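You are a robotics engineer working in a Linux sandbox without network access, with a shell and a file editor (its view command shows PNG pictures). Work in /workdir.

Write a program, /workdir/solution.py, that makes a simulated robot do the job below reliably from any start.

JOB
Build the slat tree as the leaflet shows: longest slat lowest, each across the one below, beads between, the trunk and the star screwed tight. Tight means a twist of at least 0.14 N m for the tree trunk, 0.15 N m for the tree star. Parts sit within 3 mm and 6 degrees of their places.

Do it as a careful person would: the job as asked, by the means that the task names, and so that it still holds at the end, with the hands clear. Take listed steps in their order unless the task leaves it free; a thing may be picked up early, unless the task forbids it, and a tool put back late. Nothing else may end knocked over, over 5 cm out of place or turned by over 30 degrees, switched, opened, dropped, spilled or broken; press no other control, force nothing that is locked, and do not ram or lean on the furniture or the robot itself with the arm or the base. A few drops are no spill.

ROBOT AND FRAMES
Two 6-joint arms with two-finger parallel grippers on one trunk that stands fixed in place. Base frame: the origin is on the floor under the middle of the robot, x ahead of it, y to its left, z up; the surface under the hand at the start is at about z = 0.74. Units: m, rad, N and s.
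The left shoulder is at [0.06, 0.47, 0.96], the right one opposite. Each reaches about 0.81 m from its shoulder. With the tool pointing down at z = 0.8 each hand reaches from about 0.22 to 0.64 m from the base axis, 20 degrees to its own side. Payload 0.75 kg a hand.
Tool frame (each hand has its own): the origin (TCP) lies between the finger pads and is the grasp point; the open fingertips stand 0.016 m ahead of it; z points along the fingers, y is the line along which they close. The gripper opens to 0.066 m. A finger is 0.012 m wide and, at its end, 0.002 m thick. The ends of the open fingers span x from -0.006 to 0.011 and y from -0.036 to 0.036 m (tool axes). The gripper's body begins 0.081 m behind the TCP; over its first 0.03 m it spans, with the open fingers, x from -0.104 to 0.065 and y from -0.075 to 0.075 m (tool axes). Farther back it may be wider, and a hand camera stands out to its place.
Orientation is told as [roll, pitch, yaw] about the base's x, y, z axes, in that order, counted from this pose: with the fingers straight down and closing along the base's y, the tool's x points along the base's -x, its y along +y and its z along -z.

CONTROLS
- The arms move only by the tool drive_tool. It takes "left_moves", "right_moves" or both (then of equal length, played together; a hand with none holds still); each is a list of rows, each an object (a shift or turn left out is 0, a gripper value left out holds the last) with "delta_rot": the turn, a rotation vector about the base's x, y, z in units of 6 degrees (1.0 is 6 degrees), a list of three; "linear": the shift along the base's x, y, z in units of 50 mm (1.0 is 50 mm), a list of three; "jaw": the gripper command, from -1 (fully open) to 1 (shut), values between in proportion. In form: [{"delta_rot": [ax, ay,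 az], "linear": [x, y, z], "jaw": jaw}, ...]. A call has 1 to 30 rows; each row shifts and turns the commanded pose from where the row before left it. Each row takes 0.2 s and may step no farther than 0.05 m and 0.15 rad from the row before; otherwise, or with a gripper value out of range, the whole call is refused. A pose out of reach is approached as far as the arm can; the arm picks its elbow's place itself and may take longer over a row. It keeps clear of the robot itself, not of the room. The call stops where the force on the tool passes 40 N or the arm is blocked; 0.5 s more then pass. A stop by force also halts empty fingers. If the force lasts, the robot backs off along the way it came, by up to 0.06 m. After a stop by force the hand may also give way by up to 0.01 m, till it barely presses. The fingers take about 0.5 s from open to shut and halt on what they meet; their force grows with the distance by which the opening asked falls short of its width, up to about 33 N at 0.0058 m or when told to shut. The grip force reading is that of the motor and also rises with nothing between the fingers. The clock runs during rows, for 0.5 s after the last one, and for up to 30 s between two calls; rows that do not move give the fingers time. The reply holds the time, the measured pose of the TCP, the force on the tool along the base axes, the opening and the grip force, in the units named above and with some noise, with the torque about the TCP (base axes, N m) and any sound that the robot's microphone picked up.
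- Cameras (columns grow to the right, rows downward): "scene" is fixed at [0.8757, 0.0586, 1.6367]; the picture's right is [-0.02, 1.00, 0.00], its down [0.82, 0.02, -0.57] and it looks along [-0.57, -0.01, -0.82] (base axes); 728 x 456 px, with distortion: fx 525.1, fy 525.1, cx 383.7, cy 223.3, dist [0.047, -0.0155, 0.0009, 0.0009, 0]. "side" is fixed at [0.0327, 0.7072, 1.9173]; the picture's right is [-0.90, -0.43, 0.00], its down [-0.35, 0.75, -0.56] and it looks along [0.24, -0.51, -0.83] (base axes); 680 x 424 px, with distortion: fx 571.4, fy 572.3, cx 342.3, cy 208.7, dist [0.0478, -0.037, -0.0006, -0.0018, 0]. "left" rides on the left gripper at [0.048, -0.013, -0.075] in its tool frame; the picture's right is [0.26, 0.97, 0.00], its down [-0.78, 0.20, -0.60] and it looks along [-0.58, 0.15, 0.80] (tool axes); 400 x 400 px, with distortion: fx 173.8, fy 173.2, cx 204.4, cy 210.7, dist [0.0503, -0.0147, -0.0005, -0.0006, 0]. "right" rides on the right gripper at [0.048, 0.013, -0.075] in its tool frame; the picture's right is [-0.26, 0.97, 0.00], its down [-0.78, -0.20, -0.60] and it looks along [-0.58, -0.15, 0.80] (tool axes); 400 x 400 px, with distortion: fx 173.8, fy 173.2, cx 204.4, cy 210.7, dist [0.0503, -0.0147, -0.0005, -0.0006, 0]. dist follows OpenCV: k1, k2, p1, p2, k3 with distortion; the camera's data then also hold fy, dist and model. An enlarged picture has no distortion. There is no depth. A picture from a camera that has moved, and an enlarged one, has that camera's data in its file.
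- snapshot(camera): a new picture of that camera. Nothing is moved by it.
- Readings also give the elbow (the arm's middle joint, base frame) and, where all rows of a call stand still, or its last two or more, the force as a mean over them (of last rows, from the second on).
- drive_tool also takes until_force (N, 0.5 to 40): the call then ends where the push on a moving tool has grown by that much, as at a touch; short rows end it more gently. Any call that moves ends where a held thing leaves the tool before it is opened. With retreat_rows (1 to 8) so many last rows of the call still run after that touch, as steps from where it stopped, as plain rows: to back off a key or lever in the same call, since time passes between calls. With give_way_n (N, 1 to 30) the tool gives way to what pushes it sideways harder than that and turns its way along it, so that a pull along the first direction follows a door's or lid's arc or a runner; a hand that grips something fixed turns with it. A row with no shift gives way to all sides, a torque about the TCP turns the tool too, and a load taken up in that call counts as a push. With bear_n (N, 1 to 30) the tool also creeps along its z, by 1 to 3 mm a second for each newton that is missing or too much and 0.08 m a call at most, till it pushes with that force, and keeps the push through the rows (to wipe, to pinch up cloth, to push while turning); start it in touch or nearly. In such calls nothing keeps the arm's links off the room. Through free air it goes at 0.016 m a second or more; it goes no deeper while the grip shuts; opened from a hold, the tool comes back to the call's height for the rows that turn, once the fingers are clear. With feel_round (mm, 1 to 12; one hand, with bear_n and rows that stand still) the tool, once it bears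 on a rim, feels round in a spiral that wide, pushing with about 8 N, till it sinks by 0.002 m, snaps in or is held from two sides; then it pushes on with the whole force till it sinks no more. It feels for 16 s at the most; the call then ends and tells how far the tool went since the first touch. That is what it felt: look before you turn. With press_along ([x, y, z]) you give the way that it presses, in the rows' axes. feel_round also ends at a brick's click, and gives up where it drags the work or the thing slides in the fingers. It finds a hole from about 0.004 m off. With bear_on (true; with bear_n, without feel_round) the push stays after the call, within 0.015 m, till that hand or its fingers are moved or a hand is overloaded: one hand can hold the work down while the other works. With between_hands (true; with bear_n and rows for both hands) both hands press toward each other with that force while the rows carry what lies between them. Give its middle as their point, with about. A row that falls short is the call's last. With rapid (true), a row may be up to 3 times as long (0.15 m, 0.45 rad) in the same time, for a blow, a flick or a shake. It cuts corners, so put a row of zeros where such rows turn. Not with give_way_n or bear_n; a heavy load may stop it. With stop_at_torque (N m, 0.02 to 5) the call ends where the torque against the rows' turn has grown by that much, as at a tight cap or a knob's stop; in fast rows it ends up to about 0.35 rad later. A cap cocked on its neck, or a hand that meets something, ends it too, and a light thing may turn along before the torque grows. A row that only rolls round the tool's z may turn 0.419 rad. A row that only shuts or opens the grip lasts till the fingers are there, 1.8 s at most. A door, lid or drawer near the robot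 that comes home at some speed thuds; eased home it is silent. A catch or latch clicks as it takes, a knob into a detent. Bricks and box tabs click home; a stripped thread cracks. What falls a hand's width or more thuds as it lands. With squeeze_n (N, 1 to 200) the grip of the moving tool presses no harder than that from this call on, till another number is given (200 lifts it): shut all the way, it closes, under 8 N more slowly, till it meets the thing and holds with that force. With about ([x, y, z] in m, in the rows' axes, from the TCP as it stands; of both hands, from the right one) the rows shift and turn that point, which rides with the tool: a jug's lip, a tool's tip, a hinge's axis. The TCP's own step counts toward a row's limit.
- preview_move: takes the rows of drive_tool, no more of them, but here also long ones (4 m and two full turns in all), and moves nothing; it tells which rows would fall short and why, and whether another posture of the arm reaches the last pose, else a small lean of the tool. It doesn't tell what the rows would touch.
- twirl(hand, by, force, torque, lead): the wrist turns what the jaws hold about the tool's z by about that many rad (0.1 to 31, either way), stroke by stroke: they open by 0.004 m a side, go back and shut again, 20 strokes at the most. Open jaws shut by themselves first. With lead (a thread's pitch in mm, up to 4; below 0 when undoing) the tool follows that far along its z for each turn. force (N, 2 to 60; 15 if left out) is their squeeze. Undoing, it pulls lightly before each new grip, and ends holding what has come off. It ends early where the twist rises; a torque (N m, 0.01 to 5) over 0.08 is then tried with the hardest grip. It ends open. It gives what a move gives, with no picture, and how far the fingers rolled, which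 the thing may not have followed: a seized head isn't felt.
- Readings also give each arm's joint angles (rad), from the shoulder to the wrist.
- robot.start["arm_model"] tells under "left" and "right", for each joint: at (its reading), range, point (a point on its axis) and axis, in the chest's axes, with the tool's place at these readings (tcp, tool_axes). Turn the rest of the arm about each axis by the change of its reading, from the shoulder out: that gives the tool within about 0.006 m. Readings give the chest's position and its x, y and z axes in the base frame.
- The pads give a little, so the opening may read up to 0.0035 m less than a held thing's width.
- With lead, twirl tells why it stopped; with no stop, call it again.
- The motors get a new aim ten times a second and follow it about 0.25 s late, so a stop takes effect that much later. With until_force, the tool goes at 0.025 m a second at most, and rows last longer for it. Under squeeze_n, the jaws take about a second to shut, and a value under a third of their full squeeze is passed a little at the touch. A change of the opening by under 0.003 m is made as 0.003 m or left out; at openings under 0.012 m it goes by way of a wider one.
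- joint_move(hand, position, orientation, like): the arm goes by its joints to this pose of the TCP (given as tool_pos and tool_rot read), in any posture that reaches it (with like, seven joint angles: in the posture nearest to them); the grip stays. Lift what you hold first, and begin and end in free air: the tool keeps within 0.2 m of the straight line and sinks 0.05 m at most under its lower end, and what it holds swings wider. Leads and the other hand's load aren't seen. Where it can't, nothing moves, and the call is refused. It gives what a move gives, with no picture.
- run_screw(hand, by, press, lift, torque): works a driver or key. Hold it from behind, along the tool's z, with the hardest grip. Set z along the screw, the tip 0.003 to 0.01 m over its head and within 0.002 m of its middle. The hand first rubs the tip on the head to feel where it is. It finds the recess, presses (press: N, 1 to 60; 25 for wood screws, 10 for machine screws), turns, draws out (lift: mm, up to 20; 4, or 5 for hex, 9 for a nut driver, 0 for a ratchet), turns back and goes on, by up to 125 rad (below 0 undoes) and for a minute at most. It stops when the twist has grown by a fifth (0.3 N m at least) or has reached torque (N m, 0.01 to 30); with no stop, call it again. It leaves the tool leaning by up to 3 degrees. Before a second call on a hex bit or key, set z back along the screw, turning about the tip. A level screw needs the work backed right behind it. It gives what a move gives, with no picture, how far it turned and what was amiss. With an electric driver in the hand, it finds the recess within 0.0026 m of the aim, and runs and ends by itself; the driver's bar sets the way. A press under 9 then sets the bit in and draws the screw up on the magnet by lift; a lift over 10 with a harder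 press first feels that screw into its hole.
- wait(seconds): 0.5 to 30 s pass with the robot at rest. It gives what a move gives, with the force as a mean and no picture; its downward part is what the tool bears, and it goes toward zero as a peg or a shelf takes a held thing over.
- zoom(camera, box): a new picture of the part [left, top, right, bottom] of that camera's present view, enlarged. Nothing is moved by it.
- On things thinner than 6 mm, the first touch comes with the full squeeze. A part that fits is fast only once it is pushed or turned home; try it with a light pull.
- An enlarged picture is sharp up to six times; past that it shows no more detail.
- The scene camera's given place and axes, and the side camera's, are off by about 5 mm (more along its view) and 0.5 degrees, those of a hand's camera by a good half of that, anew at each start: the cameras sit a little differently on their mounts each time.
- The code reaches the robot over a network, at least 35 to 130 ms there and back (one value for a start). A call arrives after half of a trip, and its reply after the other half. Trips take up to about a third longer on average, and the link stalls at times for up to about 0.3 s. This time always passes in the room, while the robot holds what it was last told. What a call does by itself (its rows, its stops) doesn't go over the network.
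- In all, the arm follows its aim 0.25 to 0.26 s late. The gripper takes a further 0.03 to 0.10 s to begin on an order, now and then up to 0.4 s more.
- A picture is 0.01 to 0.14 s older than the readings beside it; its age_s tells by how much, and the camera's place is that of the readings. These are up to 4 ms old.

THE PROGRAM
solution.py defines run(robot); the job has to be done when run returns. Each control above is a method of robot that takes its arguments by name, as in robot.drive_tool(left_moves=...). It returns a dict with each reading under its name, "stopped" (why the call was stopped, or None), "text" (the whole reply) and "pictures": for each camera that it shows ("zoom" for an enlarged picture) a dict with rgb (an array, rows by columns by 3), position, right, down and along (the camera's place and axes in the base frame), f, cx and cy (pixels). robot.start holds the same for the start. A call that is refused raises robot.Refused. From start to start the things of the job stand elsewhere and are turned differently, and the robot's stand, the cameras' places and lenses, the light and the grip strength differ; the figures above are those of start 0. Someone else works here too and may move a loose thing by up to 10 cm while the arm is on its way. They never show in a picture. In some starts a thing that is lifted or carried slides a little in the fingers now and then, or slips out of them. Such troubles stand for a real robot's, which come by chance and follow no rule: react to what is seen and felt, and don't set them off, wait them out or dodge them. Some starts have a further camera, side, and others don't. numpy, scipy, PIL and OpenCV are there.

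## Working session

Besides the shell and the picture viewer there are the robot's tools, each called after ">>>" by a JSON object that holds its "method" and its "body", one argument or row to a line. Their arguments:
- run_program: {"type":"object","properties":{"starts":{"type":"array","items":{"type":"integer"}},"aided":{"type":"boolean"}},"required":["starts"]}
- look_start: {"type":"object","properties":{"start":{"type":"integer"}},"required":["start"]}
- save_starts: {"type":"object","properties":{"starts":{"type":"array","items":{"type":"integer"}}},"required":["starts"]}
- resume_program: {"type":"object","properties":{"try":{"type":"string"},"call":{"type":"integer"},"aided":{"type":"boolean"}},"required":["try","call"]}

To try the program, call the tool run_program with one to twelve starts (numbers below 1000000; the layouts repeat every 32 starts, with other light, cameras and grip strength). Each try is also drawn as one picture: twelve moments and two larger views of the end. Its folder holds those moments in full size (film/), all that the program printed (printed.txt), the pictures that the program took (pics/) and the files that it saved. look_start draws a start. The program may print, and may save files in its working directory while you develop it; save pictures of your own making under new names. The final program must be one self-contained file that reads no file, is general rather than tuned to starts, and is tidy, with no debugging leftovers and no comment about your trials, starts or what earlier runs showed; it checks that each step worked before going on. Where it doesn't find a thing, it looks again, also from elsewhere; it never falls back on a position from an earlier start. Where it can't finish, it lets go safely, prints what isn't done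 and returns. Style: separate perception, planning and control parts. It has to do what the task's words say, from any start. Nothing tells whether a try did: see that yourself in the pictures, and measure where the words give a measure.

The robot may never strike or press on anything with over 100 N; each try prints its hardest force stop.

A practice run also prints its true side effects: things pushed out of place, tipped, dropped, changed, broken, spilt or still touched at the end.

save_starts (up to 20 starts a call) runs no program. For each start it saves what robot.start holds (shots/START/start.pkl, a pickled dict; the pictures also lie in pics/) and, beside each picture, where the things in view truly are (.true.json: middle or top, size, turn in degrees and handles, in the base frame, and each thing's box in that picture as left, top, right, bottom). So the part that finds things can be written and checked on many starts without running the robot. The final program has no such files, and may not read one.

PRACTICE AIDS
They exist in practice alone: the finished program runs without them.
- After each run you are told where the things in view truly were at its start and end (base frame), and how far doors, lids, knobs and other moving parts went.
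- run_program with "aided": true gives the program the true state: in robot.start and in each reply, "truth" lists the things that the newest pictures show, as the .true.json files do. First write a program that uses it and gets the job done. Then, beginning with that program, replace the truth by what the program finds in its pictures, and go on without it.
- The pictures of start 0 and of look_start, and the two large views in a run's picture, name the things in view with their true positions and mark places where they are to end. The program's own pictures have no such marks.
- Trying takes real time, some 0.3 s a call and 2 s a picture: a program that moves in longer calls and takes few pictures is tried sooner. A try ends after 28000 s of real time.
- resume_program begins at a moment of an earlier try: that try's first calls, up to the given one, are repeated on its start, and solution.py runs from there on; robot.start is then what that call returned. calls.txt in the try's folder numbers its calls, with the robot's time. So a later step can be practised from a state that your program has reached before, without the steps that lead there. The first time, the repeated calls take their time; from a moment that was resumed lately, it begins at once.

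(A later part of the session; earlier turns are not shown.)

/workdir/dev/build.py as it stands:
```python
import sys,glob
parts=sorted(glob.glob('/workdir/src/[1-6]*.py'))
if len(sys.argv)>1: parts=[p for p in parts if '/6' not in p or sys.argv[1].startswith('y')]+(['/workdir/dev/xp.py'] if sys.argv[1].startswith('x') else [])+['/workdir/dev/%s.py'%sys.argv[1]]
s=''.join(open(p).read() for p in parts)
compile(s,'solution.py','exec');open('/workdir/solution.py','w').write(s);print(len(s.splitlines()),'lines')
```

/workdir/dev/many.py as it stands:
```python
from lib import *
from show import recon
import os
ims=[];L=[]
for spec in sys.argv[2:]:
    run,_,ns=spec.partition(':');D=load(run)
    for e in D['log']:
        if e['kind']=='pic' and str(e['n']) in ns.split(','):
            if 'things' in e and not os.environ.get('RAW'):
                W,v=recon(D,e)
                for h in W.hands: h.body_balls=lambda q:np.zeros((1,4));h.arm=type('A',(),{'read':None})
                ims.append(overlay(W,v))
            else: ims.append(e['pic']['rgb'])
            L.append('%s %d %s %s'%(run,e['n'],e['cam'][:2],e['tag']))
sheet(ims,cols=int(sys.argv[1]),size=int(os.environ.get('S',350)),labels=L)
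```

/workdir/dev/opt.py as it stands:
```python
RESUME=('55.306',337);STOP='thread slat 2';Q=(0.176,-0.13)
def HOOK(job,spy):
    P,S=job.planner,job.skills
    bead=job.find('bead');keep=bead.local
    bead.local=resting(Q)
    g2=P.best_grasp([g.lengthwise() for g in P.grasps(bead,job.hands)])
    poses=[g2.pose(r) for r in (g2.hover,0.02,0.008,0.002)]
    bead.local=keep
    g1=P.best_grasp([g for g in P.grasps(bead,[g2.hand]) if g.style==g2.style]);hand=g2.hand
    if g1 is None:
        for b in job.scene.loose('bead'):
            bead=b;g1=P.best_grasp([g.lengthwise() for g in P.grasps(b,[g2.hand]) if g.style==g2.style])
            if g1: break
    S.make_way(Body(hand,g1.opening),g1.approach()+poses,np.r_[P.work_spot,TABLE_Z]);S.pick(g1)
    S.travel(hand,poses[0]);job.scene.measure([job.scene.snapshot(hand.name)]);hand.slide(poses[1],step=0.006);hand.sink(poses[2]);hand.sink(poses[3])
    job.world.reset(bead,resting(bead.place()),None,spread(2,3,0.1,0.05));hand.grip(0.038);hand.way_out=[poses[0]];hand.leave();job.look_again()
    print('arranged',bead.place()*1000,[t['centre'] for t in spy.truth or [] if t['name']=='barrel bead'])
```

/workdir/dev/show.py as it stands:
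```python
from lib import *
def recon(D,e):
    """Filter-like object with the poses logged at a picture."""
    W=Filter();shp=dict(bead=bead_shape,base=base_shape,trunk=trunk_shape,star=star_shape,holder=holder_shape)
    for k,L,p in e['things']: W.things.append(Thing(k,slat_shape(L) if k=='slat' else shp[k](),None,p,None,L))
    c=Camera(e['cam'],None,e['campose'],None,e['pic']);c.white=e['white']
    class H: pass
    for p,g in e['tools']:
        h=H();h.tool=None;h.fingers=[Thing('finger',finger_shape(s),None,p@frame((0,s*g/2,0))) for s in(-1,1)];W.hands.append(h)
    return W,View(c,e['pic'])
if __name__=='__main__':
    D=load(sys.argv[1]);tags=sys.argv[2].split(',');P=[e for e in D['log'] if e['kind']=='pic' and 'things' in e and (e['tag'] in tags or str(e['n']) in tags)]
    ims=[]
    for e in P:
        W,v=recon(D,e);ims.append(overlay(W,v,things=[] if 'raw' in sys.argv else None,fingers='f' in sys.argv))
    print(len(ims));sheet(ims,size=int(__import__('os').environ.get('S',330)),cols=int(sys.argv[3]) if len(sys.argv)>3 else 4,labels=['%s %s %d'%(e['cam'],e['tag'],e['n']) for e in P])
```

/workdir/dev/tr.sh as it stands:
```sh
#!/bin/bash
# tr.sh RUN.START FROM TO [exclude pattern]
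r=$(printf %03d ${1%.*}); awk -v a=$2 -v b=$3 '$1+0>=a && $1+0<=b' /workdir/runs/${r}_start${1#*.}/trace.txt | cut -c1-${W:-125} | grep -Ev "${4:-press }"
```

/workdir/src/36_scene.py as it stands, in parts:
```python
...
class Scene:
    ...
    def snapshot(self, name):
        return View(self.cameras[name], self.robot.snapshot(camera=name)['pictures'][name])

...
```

>>> {"method": "resume_program", "body": {
  "try": "055_start306",
  "call": 337,
  "aided": true
}}

```text
start 306: the program ran to its end; ended at 662 s after 79 calls; force stops 0; side effects: none; picture: runs/058_start306/film.png
truly, at the start (base frame, m): cast stone base middle [0.388, 0.093, 0.758], turned -126.0 degrees; tree slat middle [0.361, 0.311, 0.745], turned -93.0 degrees; barrel bead middle [0.249, 0.027, 0.747], turned -145.0 degrees; tree slat middle [0.548, 0.197, 0.745], turned -108.0 degrees; barrel bead middle [0.353, -0.104, 0.747], turned -160.0 degrees; tree slat middle [0.24, 0.316, 0.745], turned -89.0 degrees; barrel bead middle [0.235, -0.09, 0.747], turned -58.0 degrees; tree slat middle [0.483, 0.317, 0.745], turned -91.0 degrees; barrel bead middle [0.474, -0.199, 0.747], turned 139.0 degrees; tree slat middle [0.286, 0.325, 0.745], turned -89.0 degrees; barrel bead middle [0.217, -0.157, 0.747], turned -149.0 degrees; tree slat middle [0.43, 0.285, 0.745], turned -112.0 degrees; tree trunk middle [0.497, -0.034, 0.838], turned -160.0 degrees; tree star middle [0.525, -0.109, 0.781], turned -70.0 degrees; trunk holder middle [0.511, -0.071, 0.748], turned -70.0 degrees; ring quarter middle [0.381, -0.335, 0.749], turned -88.0 degrees
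truly, at the end (base frame, m): cast stone base middle [0.317, -0.04, 0.758], turned -141.0 degrees; tree slat middle [0.317, -0.041, 0.805], turned 143.0 degrees; barrel bead middle [0.271, 0.118, 0.747], turned -172.0 degrees; tree slat middle [0.548, 0.197, 0.745], turned -108.0 degrees; barrel bead middle [0.386, -0.181, 0.747], turned -173.0 degrees; tree slat middle [0.24, 0.316, 0.745], turned -89.0 degrees; barrel bead middle [0.267, -0.201, 0.747], turned -7.0 degrees; tree slat middle [0.483, 0.317, 0.745], turned -91.0 degrees; barrel bead middle [0.317, -0.04, 0.818], turned 157.0 degrees; tree slat middle [0.286, 0.325, 0.745], turned -89.0 degrees; tree slat middle [0.43, 0.285, 0.745], turned -112.0 degrees; tree trunk middle [0.317, -0.04, 0.858], turned -139.0 degrees; tree star middle [0.524, -0.11, 0.781], turned -68.0 degrees; trunk holder middle [0.509, -0.073, 0.748], turned -68.0 degrees; ring quarter middle [0.276, -0.335, 0.749], turned -92.0 degrees; ring quarter middle [0.381, -0.335, 0.749], turned -88.0 degrees
arranged [ 178.5 -129.7  740. ] [[0.271, 0.118, 0.747], [0.386, -0.181, 0.747], [0.267, -0.201, 0.747], [0.474, -0.199, 0.747], [0.092, -0.139, 0.056]]
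halted
calls 416 sim 661 real 126 cpu 10 MB 189
```

```bash
cd /workdir; bash dev/tr.sh 58.306 337 375 | cut -c1-150 | head -50; cd dev; S=420 python many.py 3 58.306:353,355,356,357,358,359,360,361,362,363,364 2>&1 | tail -3
```

```text
 338   550  pick G(right bead lean50 off0 c0.44)
 341   557   . ri 0.5mm 0.1deg be9 be9 0.1s
 343   559   . ri 0.2mm 0.0deg be9 be9 0.1s
 347   566   holds (True, 0.0191)
 349   568   . ri 0.3mm 0.0deg be9 be9 0.1s
 350   568   . riz 0.0mm 0.0deg be9 0.1s
 350   568   = ('gap 19.1', 'in hand', '[-0.5  0.1  1.2]', '[-0.  -1.8 -0. ]')
 352   570  . ri 0.1mm 0.0deg be8 be9 0.1s
 356   578  !! None ['heard: thud']
 357   581  look_again
 360   592   locate_tree
 362   592    . scz 0.2mm 0.0deg ho9 ba9 sl9 sl9 sl9 sl9 sl9 be9 BE0 be9 be9 st9 tr9 sl9 0.6s
 362   592    . siz 1.1mm 0.0deg ho9 ba9 sl9 be9 be9 be9 st7 tr8 sl9 0.2s
 362   592    . scz 0.2mm 0.0deg ho9 ba9 sl9 sl9 sl9 sl9 sl9 be9 BE0 be9 be9 st9 tr9 sl9 0.5s
 362   592    . siz 0.4mm 0.0deg ho9 ba9 sl9 be9 be9 be9 st8 tr8 sl9 0.2s
 362   592   inspect_top
 368   592   . sc 0.1mm 0.0deg ho9 ba9 sl8 sl9 sl9 sl9? sl9? be9 be9 BE0 be9 be9 st9 tr8 sl9 0.8s
 368   592   . si 0.3mm 0.0deg ho9 ba9 sl9 sl9? sl9 sl9? sl9? be9 be9 be9 st8 tr8 sl9? 0.3s
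 369   592   . scz 0.0mm 0.0deg ho9 ba9 sl9 be9 be9 BE0 be9 st9 tr8 sl9 0.5s
 370   592   . scz 0.2mm 0.0deg ho9 ba9 sl9 sl9 sl9 sl9 sl9 be9 tr8 sl9 0.3s
 371   592   . scz 0.1mm 0.0deg ho7 ba9 sl9 be9 be9 be9 st9 tr0? sl9 0.4s
 372   592   . scz 0.1mm 0.0deg ho7 ba9 sl9 sl9 sl9 sl9 sl9 be9 st9 sl9 0.3s
 372   592   = holder(3,4) base(3,4) slat65(3,3) slat115(3,2) slat190(3,3) slat90(3,3) slat140(3,3) bead(3,4) bead(3,4) bead(
 372   592  add_layer
 373   601   pick G(right bead lean0 off0 c0.00)
```

```bash
cd /workdir/dev; S=600 python many.py 2 58.306:352,361,362,367 2>&1 | tail -3; cat many.py
```

```text
from lib import *
from show import recon
import os
ims=[];L=[]
for spec in sys.argv[2:]:
    run,_,ns=spec.partition(':');D=load(run)
    for e in D['log']:
        if e['kind']=='pic' and str(e['n']) in ns.split(','):
            if 'things' in e and not os.environ.get('RAW'):
                W,v=recon(D,e)
                for h in W.hands: h.body_balls=lambda q:np.zeros((1,4));h.arm=type('A',(),{'read':None})
                ims.append(overlay(W,v))
            else: ims.append(e['pic']['rgb'])
            L.append('%s %d %s %s'%(run,e['n'],e['cam'][:2],e['tag']))
sheet(ims,cols=int(sys.argv[1]),size=int(os.environ.get('S',350)),labels=L)
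```

View /workdir/dev/a.png

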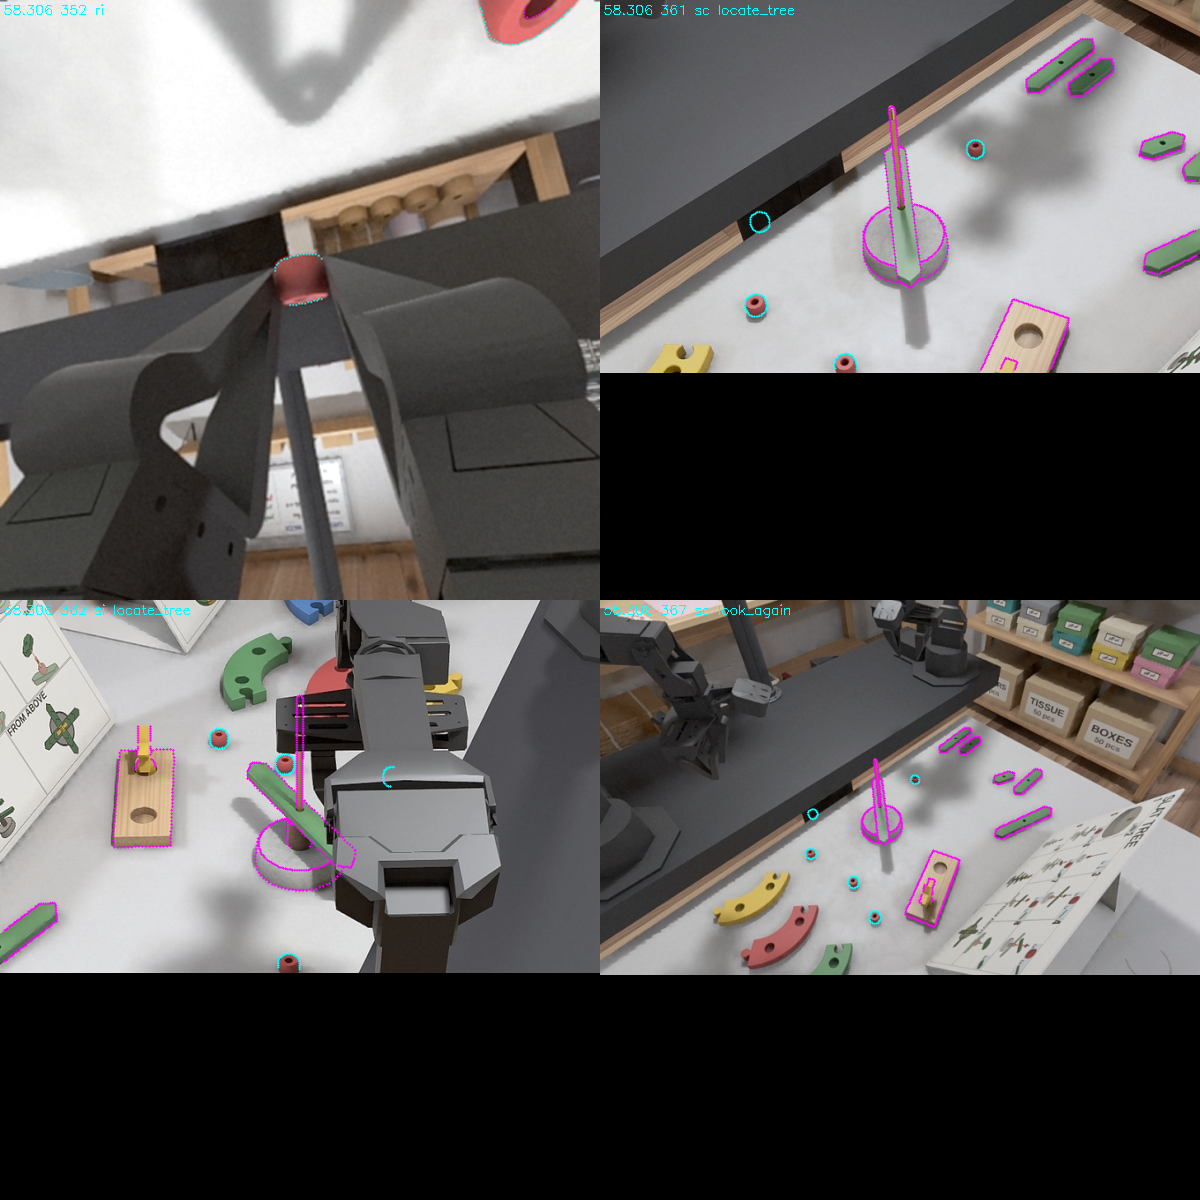

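```bash
cd /workdir; rm -rf runs/058*/pics; grep -n "^ *[0-9]* *[0-9]*  [a-z]" runs/054_start290/trace.txt | head -9; (echo "RESUME=('54.290',296);STOP='thread slat 2';Q=(0.176,-0.15)"; cat dev/hook_put.txt) > dev/opt.py; python dev/build.py y1; wc -l runs/054_start290/calls.txt
```

```text
1:   0     0  survey
19:  28    57  place_base
51:  83   137  set_trunk
123: 151   229  screw_trunk
190: 238   400  recover 0
205: 252   412  add_layer
237: 296   490  add_layer
268: 339   556  add_layer
323: 384   632  add_layer
2960 lines
915 runs/054_start290/calls.txt
```

>>> {"method": "resume_program", "body": {
  "try": "054_start290",
  "call": 296,
  "aided": true
}}

```text
start 290: the program ran to its end; ended at 613 s after 80 calls; force stops 0; side effects: none; picture: runs/059_start290/film.png
truly, at the start (base frame, m): cast stone base middle [0.414, -0.03, 0.758], turned -77.0 degrees; tree slat middle [0.31, 0.209, 0.745], turned -91.0 degrees; barrel bead middle [0.221, -0.105, 0.747], turned 161.0 degrees; tree slat middle [0.51, 0.198, 0.745], turned -87.0 degrees; barrel bead middle [0.274, -0.142, 0.747], turned -155.0 degrees; tree slat middle [0.19, 0.157, 0.745], turned -92.0 degrees; barrel bead middle [0.373, -0.269, 0.747], turned 34.0 degrees; tree slat middle [0.421, 0.24, 0.745], turned -96.0 degrees; barrel bead middle [0.33, -0.148, 0.747], turned -151.0 degrees; tree slat middle [0.238, 0.198, 0.745], turned -85.0 degrees; barrel bead middle [0.242, -0.227, 0.747], turned -97.0 degrees; tree slat middle [0.398, 0.106, 0.745], turned -120.0 degrees; tree trunk middle [0.446, -0.194, 0.838], turned -160.0 degrees; tree star middle [0.474, -0.269, 0.781], turned -70.0 degrees; trunk holder middle [0.46, -0.232, 0.748], turned -70.0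 degrees; leaflet middle [0.654, 0.085, 0.873], turned -87.0 degrees
truly, at the end (base frame, m): cast stone base middle [0.339, -0.042, 0.758], turned -61.0 degrees; tree slat middle [0.338, -0.042, 0.805], turned 143.0 degrees; barrel bead middle [0.267, -0.182, 0.747], turned -145.0 degrees; tree slat middle [0.51, 0.198, 0.745], turned -87.0 degrees; barrel bead middle [0.274, -0.142, 0.747], turned -155.0 degrees; tree slat middle [0.19, 0.157, 0.745], turned -92.0 degrees; barrel bead middle [0.373, -0.269, 0.747], turned 34.0 degrees; tree slat middle [0.421, 0.24, 0.745], turned -96.0 degrees; barrel bead middle [0.339, -0.042, 0.818], turned -157.0 degrees; tree slat middle [0.238, 0.198, 0.745], turned -85.0 degrees; barrel bead middle [0.242, -0.227, 0.747], turned -97.0 degrees; tree slat middle [0.398, 0.106, 0.745], turned -120.0 degrees; tree trunk middle [0.339, -0.042, 0.858], turned 17.0 degrees; tree star middle [0.474, -0.269, 0.781], turned -69.0 degrees; trunk holder middle [0.46, -0.232, 0.748], turned -69.0 degrees; leaflet middle [0.654, 0.085, 0.873], turned -87.0 degrees
arranged [ 179.4 -149.6  740. ] [[0.267, -0.182, 0.747], [0.274, -0.142, 0.747], [0.373, -0.269, 0.747], [0.179, -0.148, 0.747], [0.242, -0.227, 0.747]]
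halted
calls 376 sim 612 real 124 cpu 11 MB 193
```

```bash
cd /workdir; bash dev/tr.sh 59.290 330 376 | cut -c1-150 | head -30; rm -rf runs/059*/pics; (echo "RESUME=('55.303',458);STOP='thread slat 3';Q=(0.428,-0.071)"; cat dev/hook_put.txt) > dev/opt.py; python dev/build.py y1
```

```text
 330   537   . scz 0.0mm 0.0deg ho9 ba8 sl9 sl9 be9 be9 tr8 sl9 sl9 0.3s
 331   537   . scz 0.0mm 0.0deg ho9 ba9 sl9 sl9 be9 be9 st8 tr9 sl9 sl9 be9 0.3s
 332   537   . scz 0.0mm 0.0deg ba8 sl9 sl9 TR1 sl9 sl9 0.4s
 332   537   = holder(3,4) base(3,4) slat190(3,4) slat65(3,3) bead(3,4) bead(3,4) bead(3,4) star(3,3) trunk(1,4) slat165(3,3)
 332   537  add_layer
 333   546   pick G(right bead lean43 off0 c0.38)
 337   554    . ri 1.1mm 0.1deg be9 be8 be9 be9 0.2s
 339   557    . ri 0.6mm 0.0deg be8 0.1s
 343   565    holds (True, 0.0189)
 345   567    . ri 0.4mm 0.0deg be9 be9 be9 be9 0.1s
 346   567    . riz 0.0mm 0.0deg be9 0.1s
 346   567    = ('gap 18.9', 'in hand', '[ 0.7  0.1 -0.3]', '[ 0.  -0.3 -0. ]')
 346   567   thread right trunk 0.005
 348   573    . ri 0.7mm 0.3deg sl9 sl9 be9 tr9 sl9 sl9 sl9? 0.2s
 349   573    . riz 0.4mm 0.1deg sl6 be9 tr8 sl9 sl9 0.2s
 355   578    . lez 0.3mm 0.2deg BE4 tr9 0.2s
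 355   578    . scz 0.0mm 0.0deg ho9 be9 st8 tr9 0.1s
 355   578    . siz 0.2mm 0.0deg be9 tr9 be9 0.1s
 355   578    . riz 0.3mm 0.2deg be9 tr8 sl9 sl9 0.1s
 355   578      again le be7(31)
 355   578      again sc be9(96)
 355   578      again si be9(34)
 355   578      again ri be9(42)
 355   578      REFIT bead 0.2mm 1.1deg
 357   580    . lez 0.1mm 0.0deg be7 tr9 0.1s
 358   582    line_up (True, '[-0.   0.2 -3.1]')
 364   588    . riz 0.1mm 0.1deg be9 tr9 sl9 sl9 0.2s
 364   588    . lez 0.1mm 0.0deg be7 tr9 0.1s
 364   588    enter (True, '[-0.6 -0.2 -8.5]')
 374   612   . lez 0.9mm 0.2deg ho9 ba9 sl9 be9 be9 tr8 0.2s
2960 lines
```

>>> {"method": "resume_program", "body": {
  "try": "055_start303",
  "call": 458,
  "aided": true
}}

```text
start 303: the program ran to its end; ended at 935 s after 79 calls; force stops 0; side effects: none; picture: runs/060_start303/film.png
truly, at the start (base frame, m): cast stone base middle [0.59, 0.116, 0.758], turned 90.0 degrees; tree slat middle [0.465, 0.294, 0.745], turned -86.0 degrees; barrel bead middle [0.355, -0.02, 0.747], turned 145.0 degrees; tree slat middle [0.651, 0.287, 0.745], turned -104.0 degrees; barrel bead middle [0.602, -0.004, 0.747], turned -173.0 degrees; tree slat middle [0.346, 0.342, 0.745], turned -104.0 degrees; barrel bead middle [0.438, -0.055, 0.747], turned -172.0 degrees; tree slat middle [0.579, 0.316, 0.745], turned -105.0 degrees; barrel bead middle [0.366, -0.141, 0.747], turned 157.0 degrees; tree slat middle [0.408, 0.19, 0.745], turned -100.0 degrees; barrel bead middle [0.449, -0.207, 0.747], turned -137.0 degrees; tree slat middle [0.517, 0.278, 0.745], turned -90.0 degrees; tree trunk middle [0.54, -0.126, 0.838], turned 176.0 degrees; tree star middle [0.535, -0.206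, 0.781], turned -94.0 degrees; trunk holder middle [0.537, -0.166, 0.748], turned -94.0 degrees; ring quarter middle [0.376, -0.335, 0.749], turned -92.0 degrees
truly, at the end (base frame, m): cast stone base middle [0.355, -0.054, 0.758], turned 58.0 degrees; tree slat middle [0.356, -0.054, 0.805], turned 157.0 degrees; barrel bead middle [0.336, -0.207, 0.747], turned 116.0 degrees; tree slat middle [0.355, -0.054, 0.83], turned -115.0 degrees; barrel bead middle [0.355, -0.055, 0.843], turned -70.0 degrees; tree slat middle [0.346, 0.342, 0.745], turned -104.0 degrees; barrel bead middle [0.477, -0.141, 0.747], turned -155.0 degrees; tree slat middle [0.579, 0.316, 0.745], turned -105.0 degrees; barrel bead middle [0.375, -0.223, 0.747], turned 141.0 degrees; tree slat middle [0.408, 0.19, 0.745], turned -100.0 degrees; barrel bead middle [0.355, -0.055, 0.818], turned -108.0 degrees; tree slat middle [0.517, 0.278, 0.745], turned -90.0 degrees; tree trunk middle [0.355, -0.054, 0.858], turned -164.0 degrees; tree star middle [0.535, -0.206, 0.781], turned -93.0 degrees; trunk holder middle [0.537, -0.166, 0.748], turned -93.0 degrees; ring quarter middle [0.376, -0.335, 0.749], turned -92.0 degrees
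arranged [429.2 -74.9 740.1] [[0.336, -0.207, 0.747], [0.425, -0.073, 0.747], [0.477, -0.141, 0.747], [0.375, -0.223, 0.747], [0.355, -0.055, 0.818]]
halted
calls 537 sim 934 real 123 cpu 17 MB 194
```

```bash
cd /workdir; rm -rf runs/060*/pics; bash dev/tr.sh 60.303 490 515 | cut -c1-150 | grep -v "  \. " | head; awk '{printf "%s%s", ($4=="drive_tool"?"d":$4=="snapshot"?"S":"z"), (NR%10==0?" ["NR":"$2"] ":"")} NR%100==0{print ""}' runs/057_start319/calls.txt | head -7; cat dev/tk2.py
```

```text
 496   861   = holder(3,4) base(3,4) slat90(3,3) slat65(3,3) slat140(3,3) slat115(3,3) slat165(3,3) bead(3,4) bead(3,3) bead(
 496   861  add_layer
 497   871   pick G(right bead lean43 off0 c0.38)
 506   889    holds (True, 0.0196)
 509   892    = ('gap 19.6', 'in hand', '[ 0.5 -0.1  0.2]', '[ 0.1 -1.2 -0.1]')
 509   892   thread right trunk 0.005
 511   898      again ri sl9(28)
 511   898      REFIT slat190 0.3mm 3.5deg
ddSSzzzzdd [10:22.5] SdSdSdSddd [20:43.9] SdSdSdSddd [30:63.4] dSzdSddddd [40:79.4] dddSSzzzzd [50:97.1] ddSdSddddd [60:114.2] SzzzddSddd [70:128.0] ddddSdddSz [80:142.5] dSdddddSzz [90:153.1] zdSddddddd [100:169.4] 
SdddSzdSdd [110:186.6] dddzzzSddS [120:198.3] zdddddSzzz [130:209.6] zSdzzSSzdd [140:222.0] zzdzdddddz [150:231.2] ddddddzddd [160:252.8] SzdSdddddd [170:264.7] ddddzdSdSd [180:284.7] dddddzdSdS [190:303.8] dddddzdSdS [200:322.8] 
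dddzddddSz [210:339.8] dddddddddd [220:356.4] dddSzddddd [230:371.9] ddddddddSz [240:387.4] dddddddddd [250:404.1] dddSzddddd [260:420.4] ddddddddSz [270:436.0] dddddddddd [280:452.5] dddSzddddd [290:468.7] ddddddddSz [300:483.8] 
dddddddddd [310:500.5] dddSzddddd [320:516.1] dddddddddz [330:540.3] zzzzzSSzzz [340:544.9] zzdddSzddd [350:561.3] ddSzddSzdS [360:577.2] ddddddddzd [370:598.0] ddddSzdddd [380:622.3] dddddddddS [390:638.8] zddddddddd [400:654.9] 
dddddSdSdd [410:677.1] ddddSzdSzd [420:693.5] ddzzzzdzdd [430:702.1] dddddzzddd [440:713.0] ddzzdddddd [450:732.7] dddddzSddd [460:758.4] SdSdddddSz [470:769.9] dSzddzzzdz [480:782.7] ddddddzzdd [490:796.9] dddddddzSd [500:820.6] 
ddSdSddddd [510:837.3] SzdSzddzzz [520:850.3] zdzddddddd [530:862.0] dddzzddddd [540:880.2] ddddzSdddS [550:901.0] dSdddddSzd [560:914.4] dSzdddzzzd [570:926.9] zddddddzzd [580:939.5] dddddddzSd [590:961.7] dddSdSdddd [600:981.2] 
ddSzddSzdd [610:1002.0] dzzzddzddd [620:1011.6] dddddddzzd [630:1024.3] ddddddddzS [640:1043.6] dddSdSdddd [650:1062.9] dSzdSzddzz [660:1074.5] zdzddddddd [670:1085.4] dddzzddddd [680:1102.1] ddzSdddSdS [690:1119.4] dddddddSzd [700:1138.8] 
import glob,re,sys
for f in sorted(glob.glob('/workdir/runs/%s_*/trace.txt'%sys.argv[1])):
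    t=open(f).read()
    i=t.index(' thread right base');j=t.index('screw_trunk',i)
    print(f.split('/')[-2],re.findall(r"enter \((\w+), '\[(.*?)\]",t[i:j]),re.findall(r'REFIT trunk \S+ \S+',t[i:j]),'spins',t.count(' spin ('),'wrench',re.findall(r'wrench.*\n(?:.*\n)*?.*= (0\.\d\d)',t))
```

View /workdir/runs/057_start319/film.png

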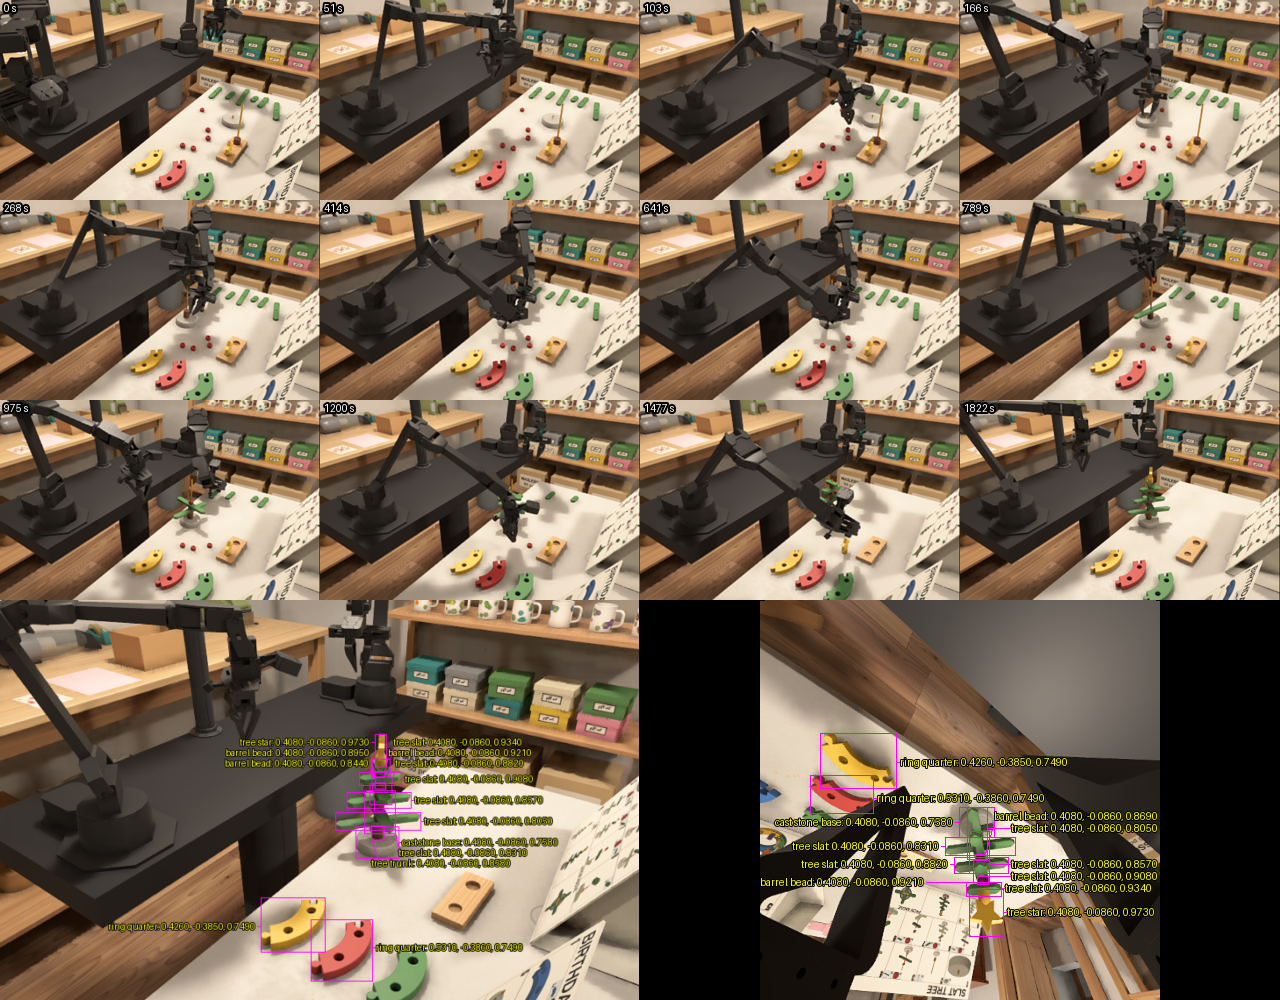

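```bash
cd /workdir; cd dev; python tk2.py 055; python tk2.py 054; cd ..; cat > solution.py <<'EOF'
def run(robot):
    r = robot.snapshot(camera='scene')
    print([(t['name'], t['centre'], t['yaw']) for t in r.get('truth', []) if t['name'] in ('tree trunk', 'cast stone base')])
EOF
```

```text
055_start299 [('True', '-0.7 -0.9 -5. ')] ['REFIT trunk 6.7mm 0.2deg'] spins 5 wrench ['0.37', '0.39']
055_start300 [('True', '-0.3 -0.4 -6.9')] [] spins 8 wrench ['0.32', '0.36']
055_start301 [('True', '-0.1 -0.6 -6.5')] [] spins 6 wrench ['0.30', '0.45']
055_start302 [('True', ' 0.6 -0.  -6.3')] [] spins 7 wrench ['0.36', '0.29']
055_start303 [('True', '-0.8 -0.4 -5.3')] [] spins 10 wrench ['0.35', '0.36']
055_start304 [('True', '-0.2  0.8 -6.6')] [] spins 5 wrench ['0.25', '0.22', '0.36', '0.36']
055_start305 [('True', '-0.1  0.6 -4.2')] [] spins 5 wrench ['0.39', '0.47']
055_start306 [('True', '-0.7 -0.3 -5.4')] [] spins 6 wrench ['0.33', '0.39']
055_start307 [('True', '-0.7 -1.3 -5.4')] ['REFIT trunk 2.0mm 0.8deg'] spins 5 wrench ['0.31', '0.35']
055_start308 [('True', '-0.9  0.1 -4.8')] [] spins 5 wrench ['0.29', '0.44']
055_start309 [('True', '-0.   0.7 -4.4')] [] spins 7 wrench ['0.41', '0.37']
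055_start310 [('True', ' 0.1  0.3 -7. ')] ['REFIT trunk 0.1mm 0.1deg'] spins 5 wrench ['0.34', '0.43']
054_start287 [('True', ' 1.1  1.2 -5.8')] [] spins 6 wrench ['0.39', '0.33']
054_start288 [('True', '-0.2 -0.4 -6.1')] ['REFIT trunk 5.0mm 0.4deg', 'REFIT trunk 0.3mm 0.2deg'] spins 5 wrench ['0.38', '0.45']
054_start289 [('True', '-0.5 -0.4 -6.3')] [] spins 10 wrench ['0.42', '0.36']
054_start290 [('True', '-0.1  1.1 -5.1')] [] spins 6 wrench ['0.31', '0.33']
054_start291 [('True', '-0.4 -0.4 -6.7')] [] spins 5 wrench ['0.35', '0.29']
054_start292 [('True', ' 0.1 -0.4 -4.5')] [] spins 5 wrench ['0.25', '0.21', '0.35', '0.32']
054_start293 [('True', '-0.2 -0.3 -7.1')] [] spins 6 wrench ['0.43', '0.32']
054_start294 [('True', ' 0.8 -0.1 -5.7')] [] spins 5 wrench ['0.27', '0.37', '0.42']
054_start295 [('True', ' 0.1  0.1 -5.6')] [] spins 5 wrench ['0.22', '0.28', '0.35']
054_start296 [('True', '-0.7 -0.8 -6.8')] ['REFIT trunk 1.3mm 0.2deg'] spins 5 wrench ['0.22', '0.37', '0.36']
054_start297 [('True', '-0.4 -0.3 -6.8')] [] spins 6 wrench ['0.37', '0.35']
054_start298 [('True', '-0.8 -0.4 -5.3')] [] spins 7 wrench ['0.29', '0.36']
```

>>> {"method": "resume_program", "body": {
  "try": "057_start319",
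  "call": 208,
  "aided": true
}}

```text
start 319: the program ran to its end; ended at 340 s after 1 calls; force stops 0; side effects: none; picture: runs/061_start319/film.png
truly, at the start (base frame, m): cast stone base middle [0.565, 0.026, 0.758], turned -152.0 degrees; tree slat middle [0.519, 0.272, 0.745], turned -84.0 degrees; barrel bead middle [0.41, 0.034, 0.747], turned 159.0 degrees; tree slat middle [0.696, 0.228, 0.745], turned -76.0 degrees; barrel bead middle [0.533, -0.142, 0.747], turned 177.0 degrees; tree slat middle [0.383, 0.23, 0.745], turned -87.0 degrees; barrel bead middle [0.507, -0.092, 0.747], turned -171.0 degrees; tree slat middle [0.621, 0.273, 0.745], turned -92.0 degrees; barrel bead middle [0.517, -0.231, 0.747], turned -146.0 degrees; tree slat middle [0.459, 0.247, 0.745], turned -92.0 degrees; barrel bead middle [0.474, -0.24, 0.747], turned 178.0 degrees; tree slat middle [0.575, 0.282, 0.745], turned -94.0 degrees; tree trunk middle [0.642, -0.115, 0.838], turned 179.0 degrees; tree star middle [0.641, -0.195, 0.781], turned -91.0 degrees; flower figure middle [0.57, -0.764, 0.773], turned -90.0 degrees; figure block middle [0.57, -0.832, 0.748], turned -90.0 degrees
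truly, at the end (base frame, m): cast stone base middle [0.396, -0.091, 0.758], turned -168.0 degrees; tree slat middle [0.519, 0.272, 0.745], turned -84.0 degrees; barrel bead middle [0.41, 0.034, 0.747], turned 159.0 degrees; tree slat middle [0.696, 0.228, 0.745], turned -76.0 degrees; barrel bead middle [0.533, -0.142, 0.747], turned 177.0 degrees; tree slat middle [0.383, 0.23, 0.745], turned -87.0 degrees; barrel bead middle [0.56, -0.18, 0.747], turned -172.0 degrees; tree slat middle [0.621, 0.273, 0.745], turned -92.0 degrees; barrel bead middle [0.517, -0.231, 0.747], turned -146.0 degrees; tree slat middle [0.459, 0.247, 0.745], turned -92.0 degrees; barrel bead middle [0.474, -0.24, 0.747], turned 178.0 degrees; tree slat middle [0.575, 0.282, 0.745], turned -94.0 degrees; tree trunk middle [0.396, -0.091, 0.86], turned 67.0 degrees; tree star middle [0.641, -0.196, 0.781], turned -90.0 degrees; trunk holder middle [0.641, -0.156, 0.748], turned -90.0 degrees; ring quarter middle [0.426, -0.385, 0.749], turned -92.0 degrees
[('cast stone base', [0.396, -0.091, 0.758], -168.0), ('tree trunk', [0.396, -0.091, 0.86], 67.0)]
```

>>> {"method": "resume_program", "body": {
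  "try": "057_start319",
  "call": 268,
  "aided": true
}}

```text
start 319: the program ran to its end; ended at 436 s after 1 calls; force stops 0; side effects: none; picture: runs/062_start319/film.png
truly, at the start (base frame, m): cast stone base middle [0.565, 0.026, 0.758], turned -152.0 degrees; tree slat middle [0.519, 0.272, 0.745], turned -84.0 degrees; barrel bead middle [0.41, 0.034, 0.747], turned 159.0 degrees; tree slat middle [0.696, 0.228, 0.745], turned -76.0 degrees; barrel bead middle [0.533, -0.142, 0.747], turned 177.0 degrees; tree slat middle [0.383, 0.23, 0.745], turned -87.0 degrees; barrel bead middle [0.507, -0.092, 0.747], turned -171.0 degrees; tree slat middle [0.621, 0.273, 0.745], turned -92.0 degrees; barrel bead middle [0.517, -0.231, 0.747], turned -146.0 degrees; tree slat middle [0.459, 0.247, 0.745], turned -92.0 degrees; barrel bead middle [0.474, -0.24, 0.747], turned 178.0 degrees; tree slat middle [0.575, 0.282, 0.745], turned -94.0 degrees; tree trunk middle [0.642, -0.115, 0.838], turned 179.0 degrees; tree star middle [0.641, -0.195, 0.781], turned -91.0 degrees; flower figure middle [0.57, -0.764, 0.773], turned -90.0 degrees; figure block middle [0.57, -0.832, 0.748], turned -90.0 degrees
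truly, at the end (base frame, m): cast stone base middle [0.403, -0.087, 0.758], turned -170.0 degrees; tree slat middle [0.519, 0.272, 0.745], turned -84.0 degrees; barrel bead middle [0.41, 0.034, 0.747], turned 159.0 degrees; tree slat middle [0.696, 0.228, 0.745], turned -76.0 degrees; barrel bead middle [0.533, -0.142, 0.747], turned 177.0 degrees; tree slat middle [0.383, 0.23, 0.745], turned -87.0 degrees; barrel bead middle [0.56, -0.18, 0.747], turned -172.0 degrees; tree slat middle [0.621, 0.273, 0.745], turned -92.0 degrees; barrel bead middle [0.517, -0.231, 0.747], turned -146.0 degrees; tree slat middle [0.459, 0.247, 0.745], turned -92.0 degrees; barrel bead middle [0.474, -0.24, 0.747], turned 178.0 degrees; tree slat middle [0.575, 0.282, 0.745], turned -94.0 degrees; tree trunk middle [0.403, -0.087, 0.86], turned -116.0 degrees; tree star middle [0.641, -0.196, 0.781], turned -90.0 degrees; trunk holder middle [0.641, -0.156, 0.748], turned -90.0 degrees; ring quarter middle [0.426, -0.385, 0.749], turned -92.0 degrees
[('cast stone base', [0.403, -0.087, 0.758], -170.0), ('tree trunk', [0.403, -0.087, 0.86], -116.0)]
```

>>> {"method": "resume_program", "body": {
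  "try": "057_start319",
  "call": 329,
  "aided": true
}}

```text
start 319: the program ran to its end; ended at 540 s after 1 calls; force stops 0; side effects: none; picture: runs/063_start319/film.png
truly, at the start (base frame, m): cast stone base middle [0.565, 0.026, 0.758], turned -152.0 degrees; tree slat middle [0.519, 0.272, 0.745], turned -84.0 degrees; barrel bead middle [0.41, 0.034, 0.747], turned 159.0 degrees; tree slat middle [0.696, 0.228, 0.745], turned -76.0 degrees; barrel bead middle [0.533, -0.142, 0.747], turned 177.0 degrees; tree slat middle [0.383, 0.23, 0.745], turned -87.0 degrees; barrel bead middle [0.507, -0.092, 0.747], turned -171.0 degrees; tree slat middle [0.621, 0.273, 0.745], turned -92.0 degrees; barrel bead middle [0.517, -0.231, 0.747], turned -146.0 degrees; tree slat middle [0.459, 0.247, 0.745], turned -92.0 degrees; barrel bead middle [0.474, -0.24, 0.747], turned 178.0 degrees; tree slat middle [0.575, 0.282, 0.745], turned -94.0 degrees; tree trunk middle [0.642, -0.115, 0.838], turned 179.0 degrees; tree star middle [0.641, -0.195, 0.781], turned -91.0 degrees; flower figure middle [0.57, -0.764, 0.773], turned -90.0 degrees; figure block middle [0.57, -0.832, 0.748], turned -90.0 degrees
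truly, at the end (base frame, m): cast stone base middle [0.412, -0.083, 0.758], turned -173.0 degrees; tree slat middle [0.519, 0.272, 0.745], turned -84.0 degrees; barrel bead middle [0.41, 0.034, 0.747], turned 159.0 degrees; tree slat middle [0.696, 0.228, 0.745], turned -76.0 degrees; barrel bead middle [0.533, -0.142, 0.747], turned 177.0 degrees; tree slat middle [0.383, 0.23, 0.745], turned -87.0 degrees; barrel bead middle [0.56, -0.18, 0.747], turned -172.0 degrees; tree slat middle [0.621, 0.273, 0.745], turned -92.0 degrees; barrel bead middle [0.517, -0.231, 0.747], turned -146.0 degrees; tree slat middle [0.459, 0.247, 0.745], turned -92.0 degrees; barrel bead middle [0.474, -0.24, 0.747], turned 178.0 degrees; tree slat middle [0.575, 0.282, 0.745], turned -94.0 degrees; tree trunk middle [0.412, -0.083, 0.859], turned 65.0 degrees; tree star middle [0.641, -0.196, 0.781], turned -90.0 degrees; ring quarter middle [0.426, -0.385, 0.749], turned -92.0 degrees; ring quarter middle [0.531, -0.386, 0.749], turned -88.0 degrees
[('cast stone base', [0.412, -0.083, 0.758], -173.0), ('tree trunk', [0.412, -0.083, 0.859], 65.0)]
```

```bash
cd /workdir; cp dev/solution_057.py solution.py
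```

```text
(no output)
```

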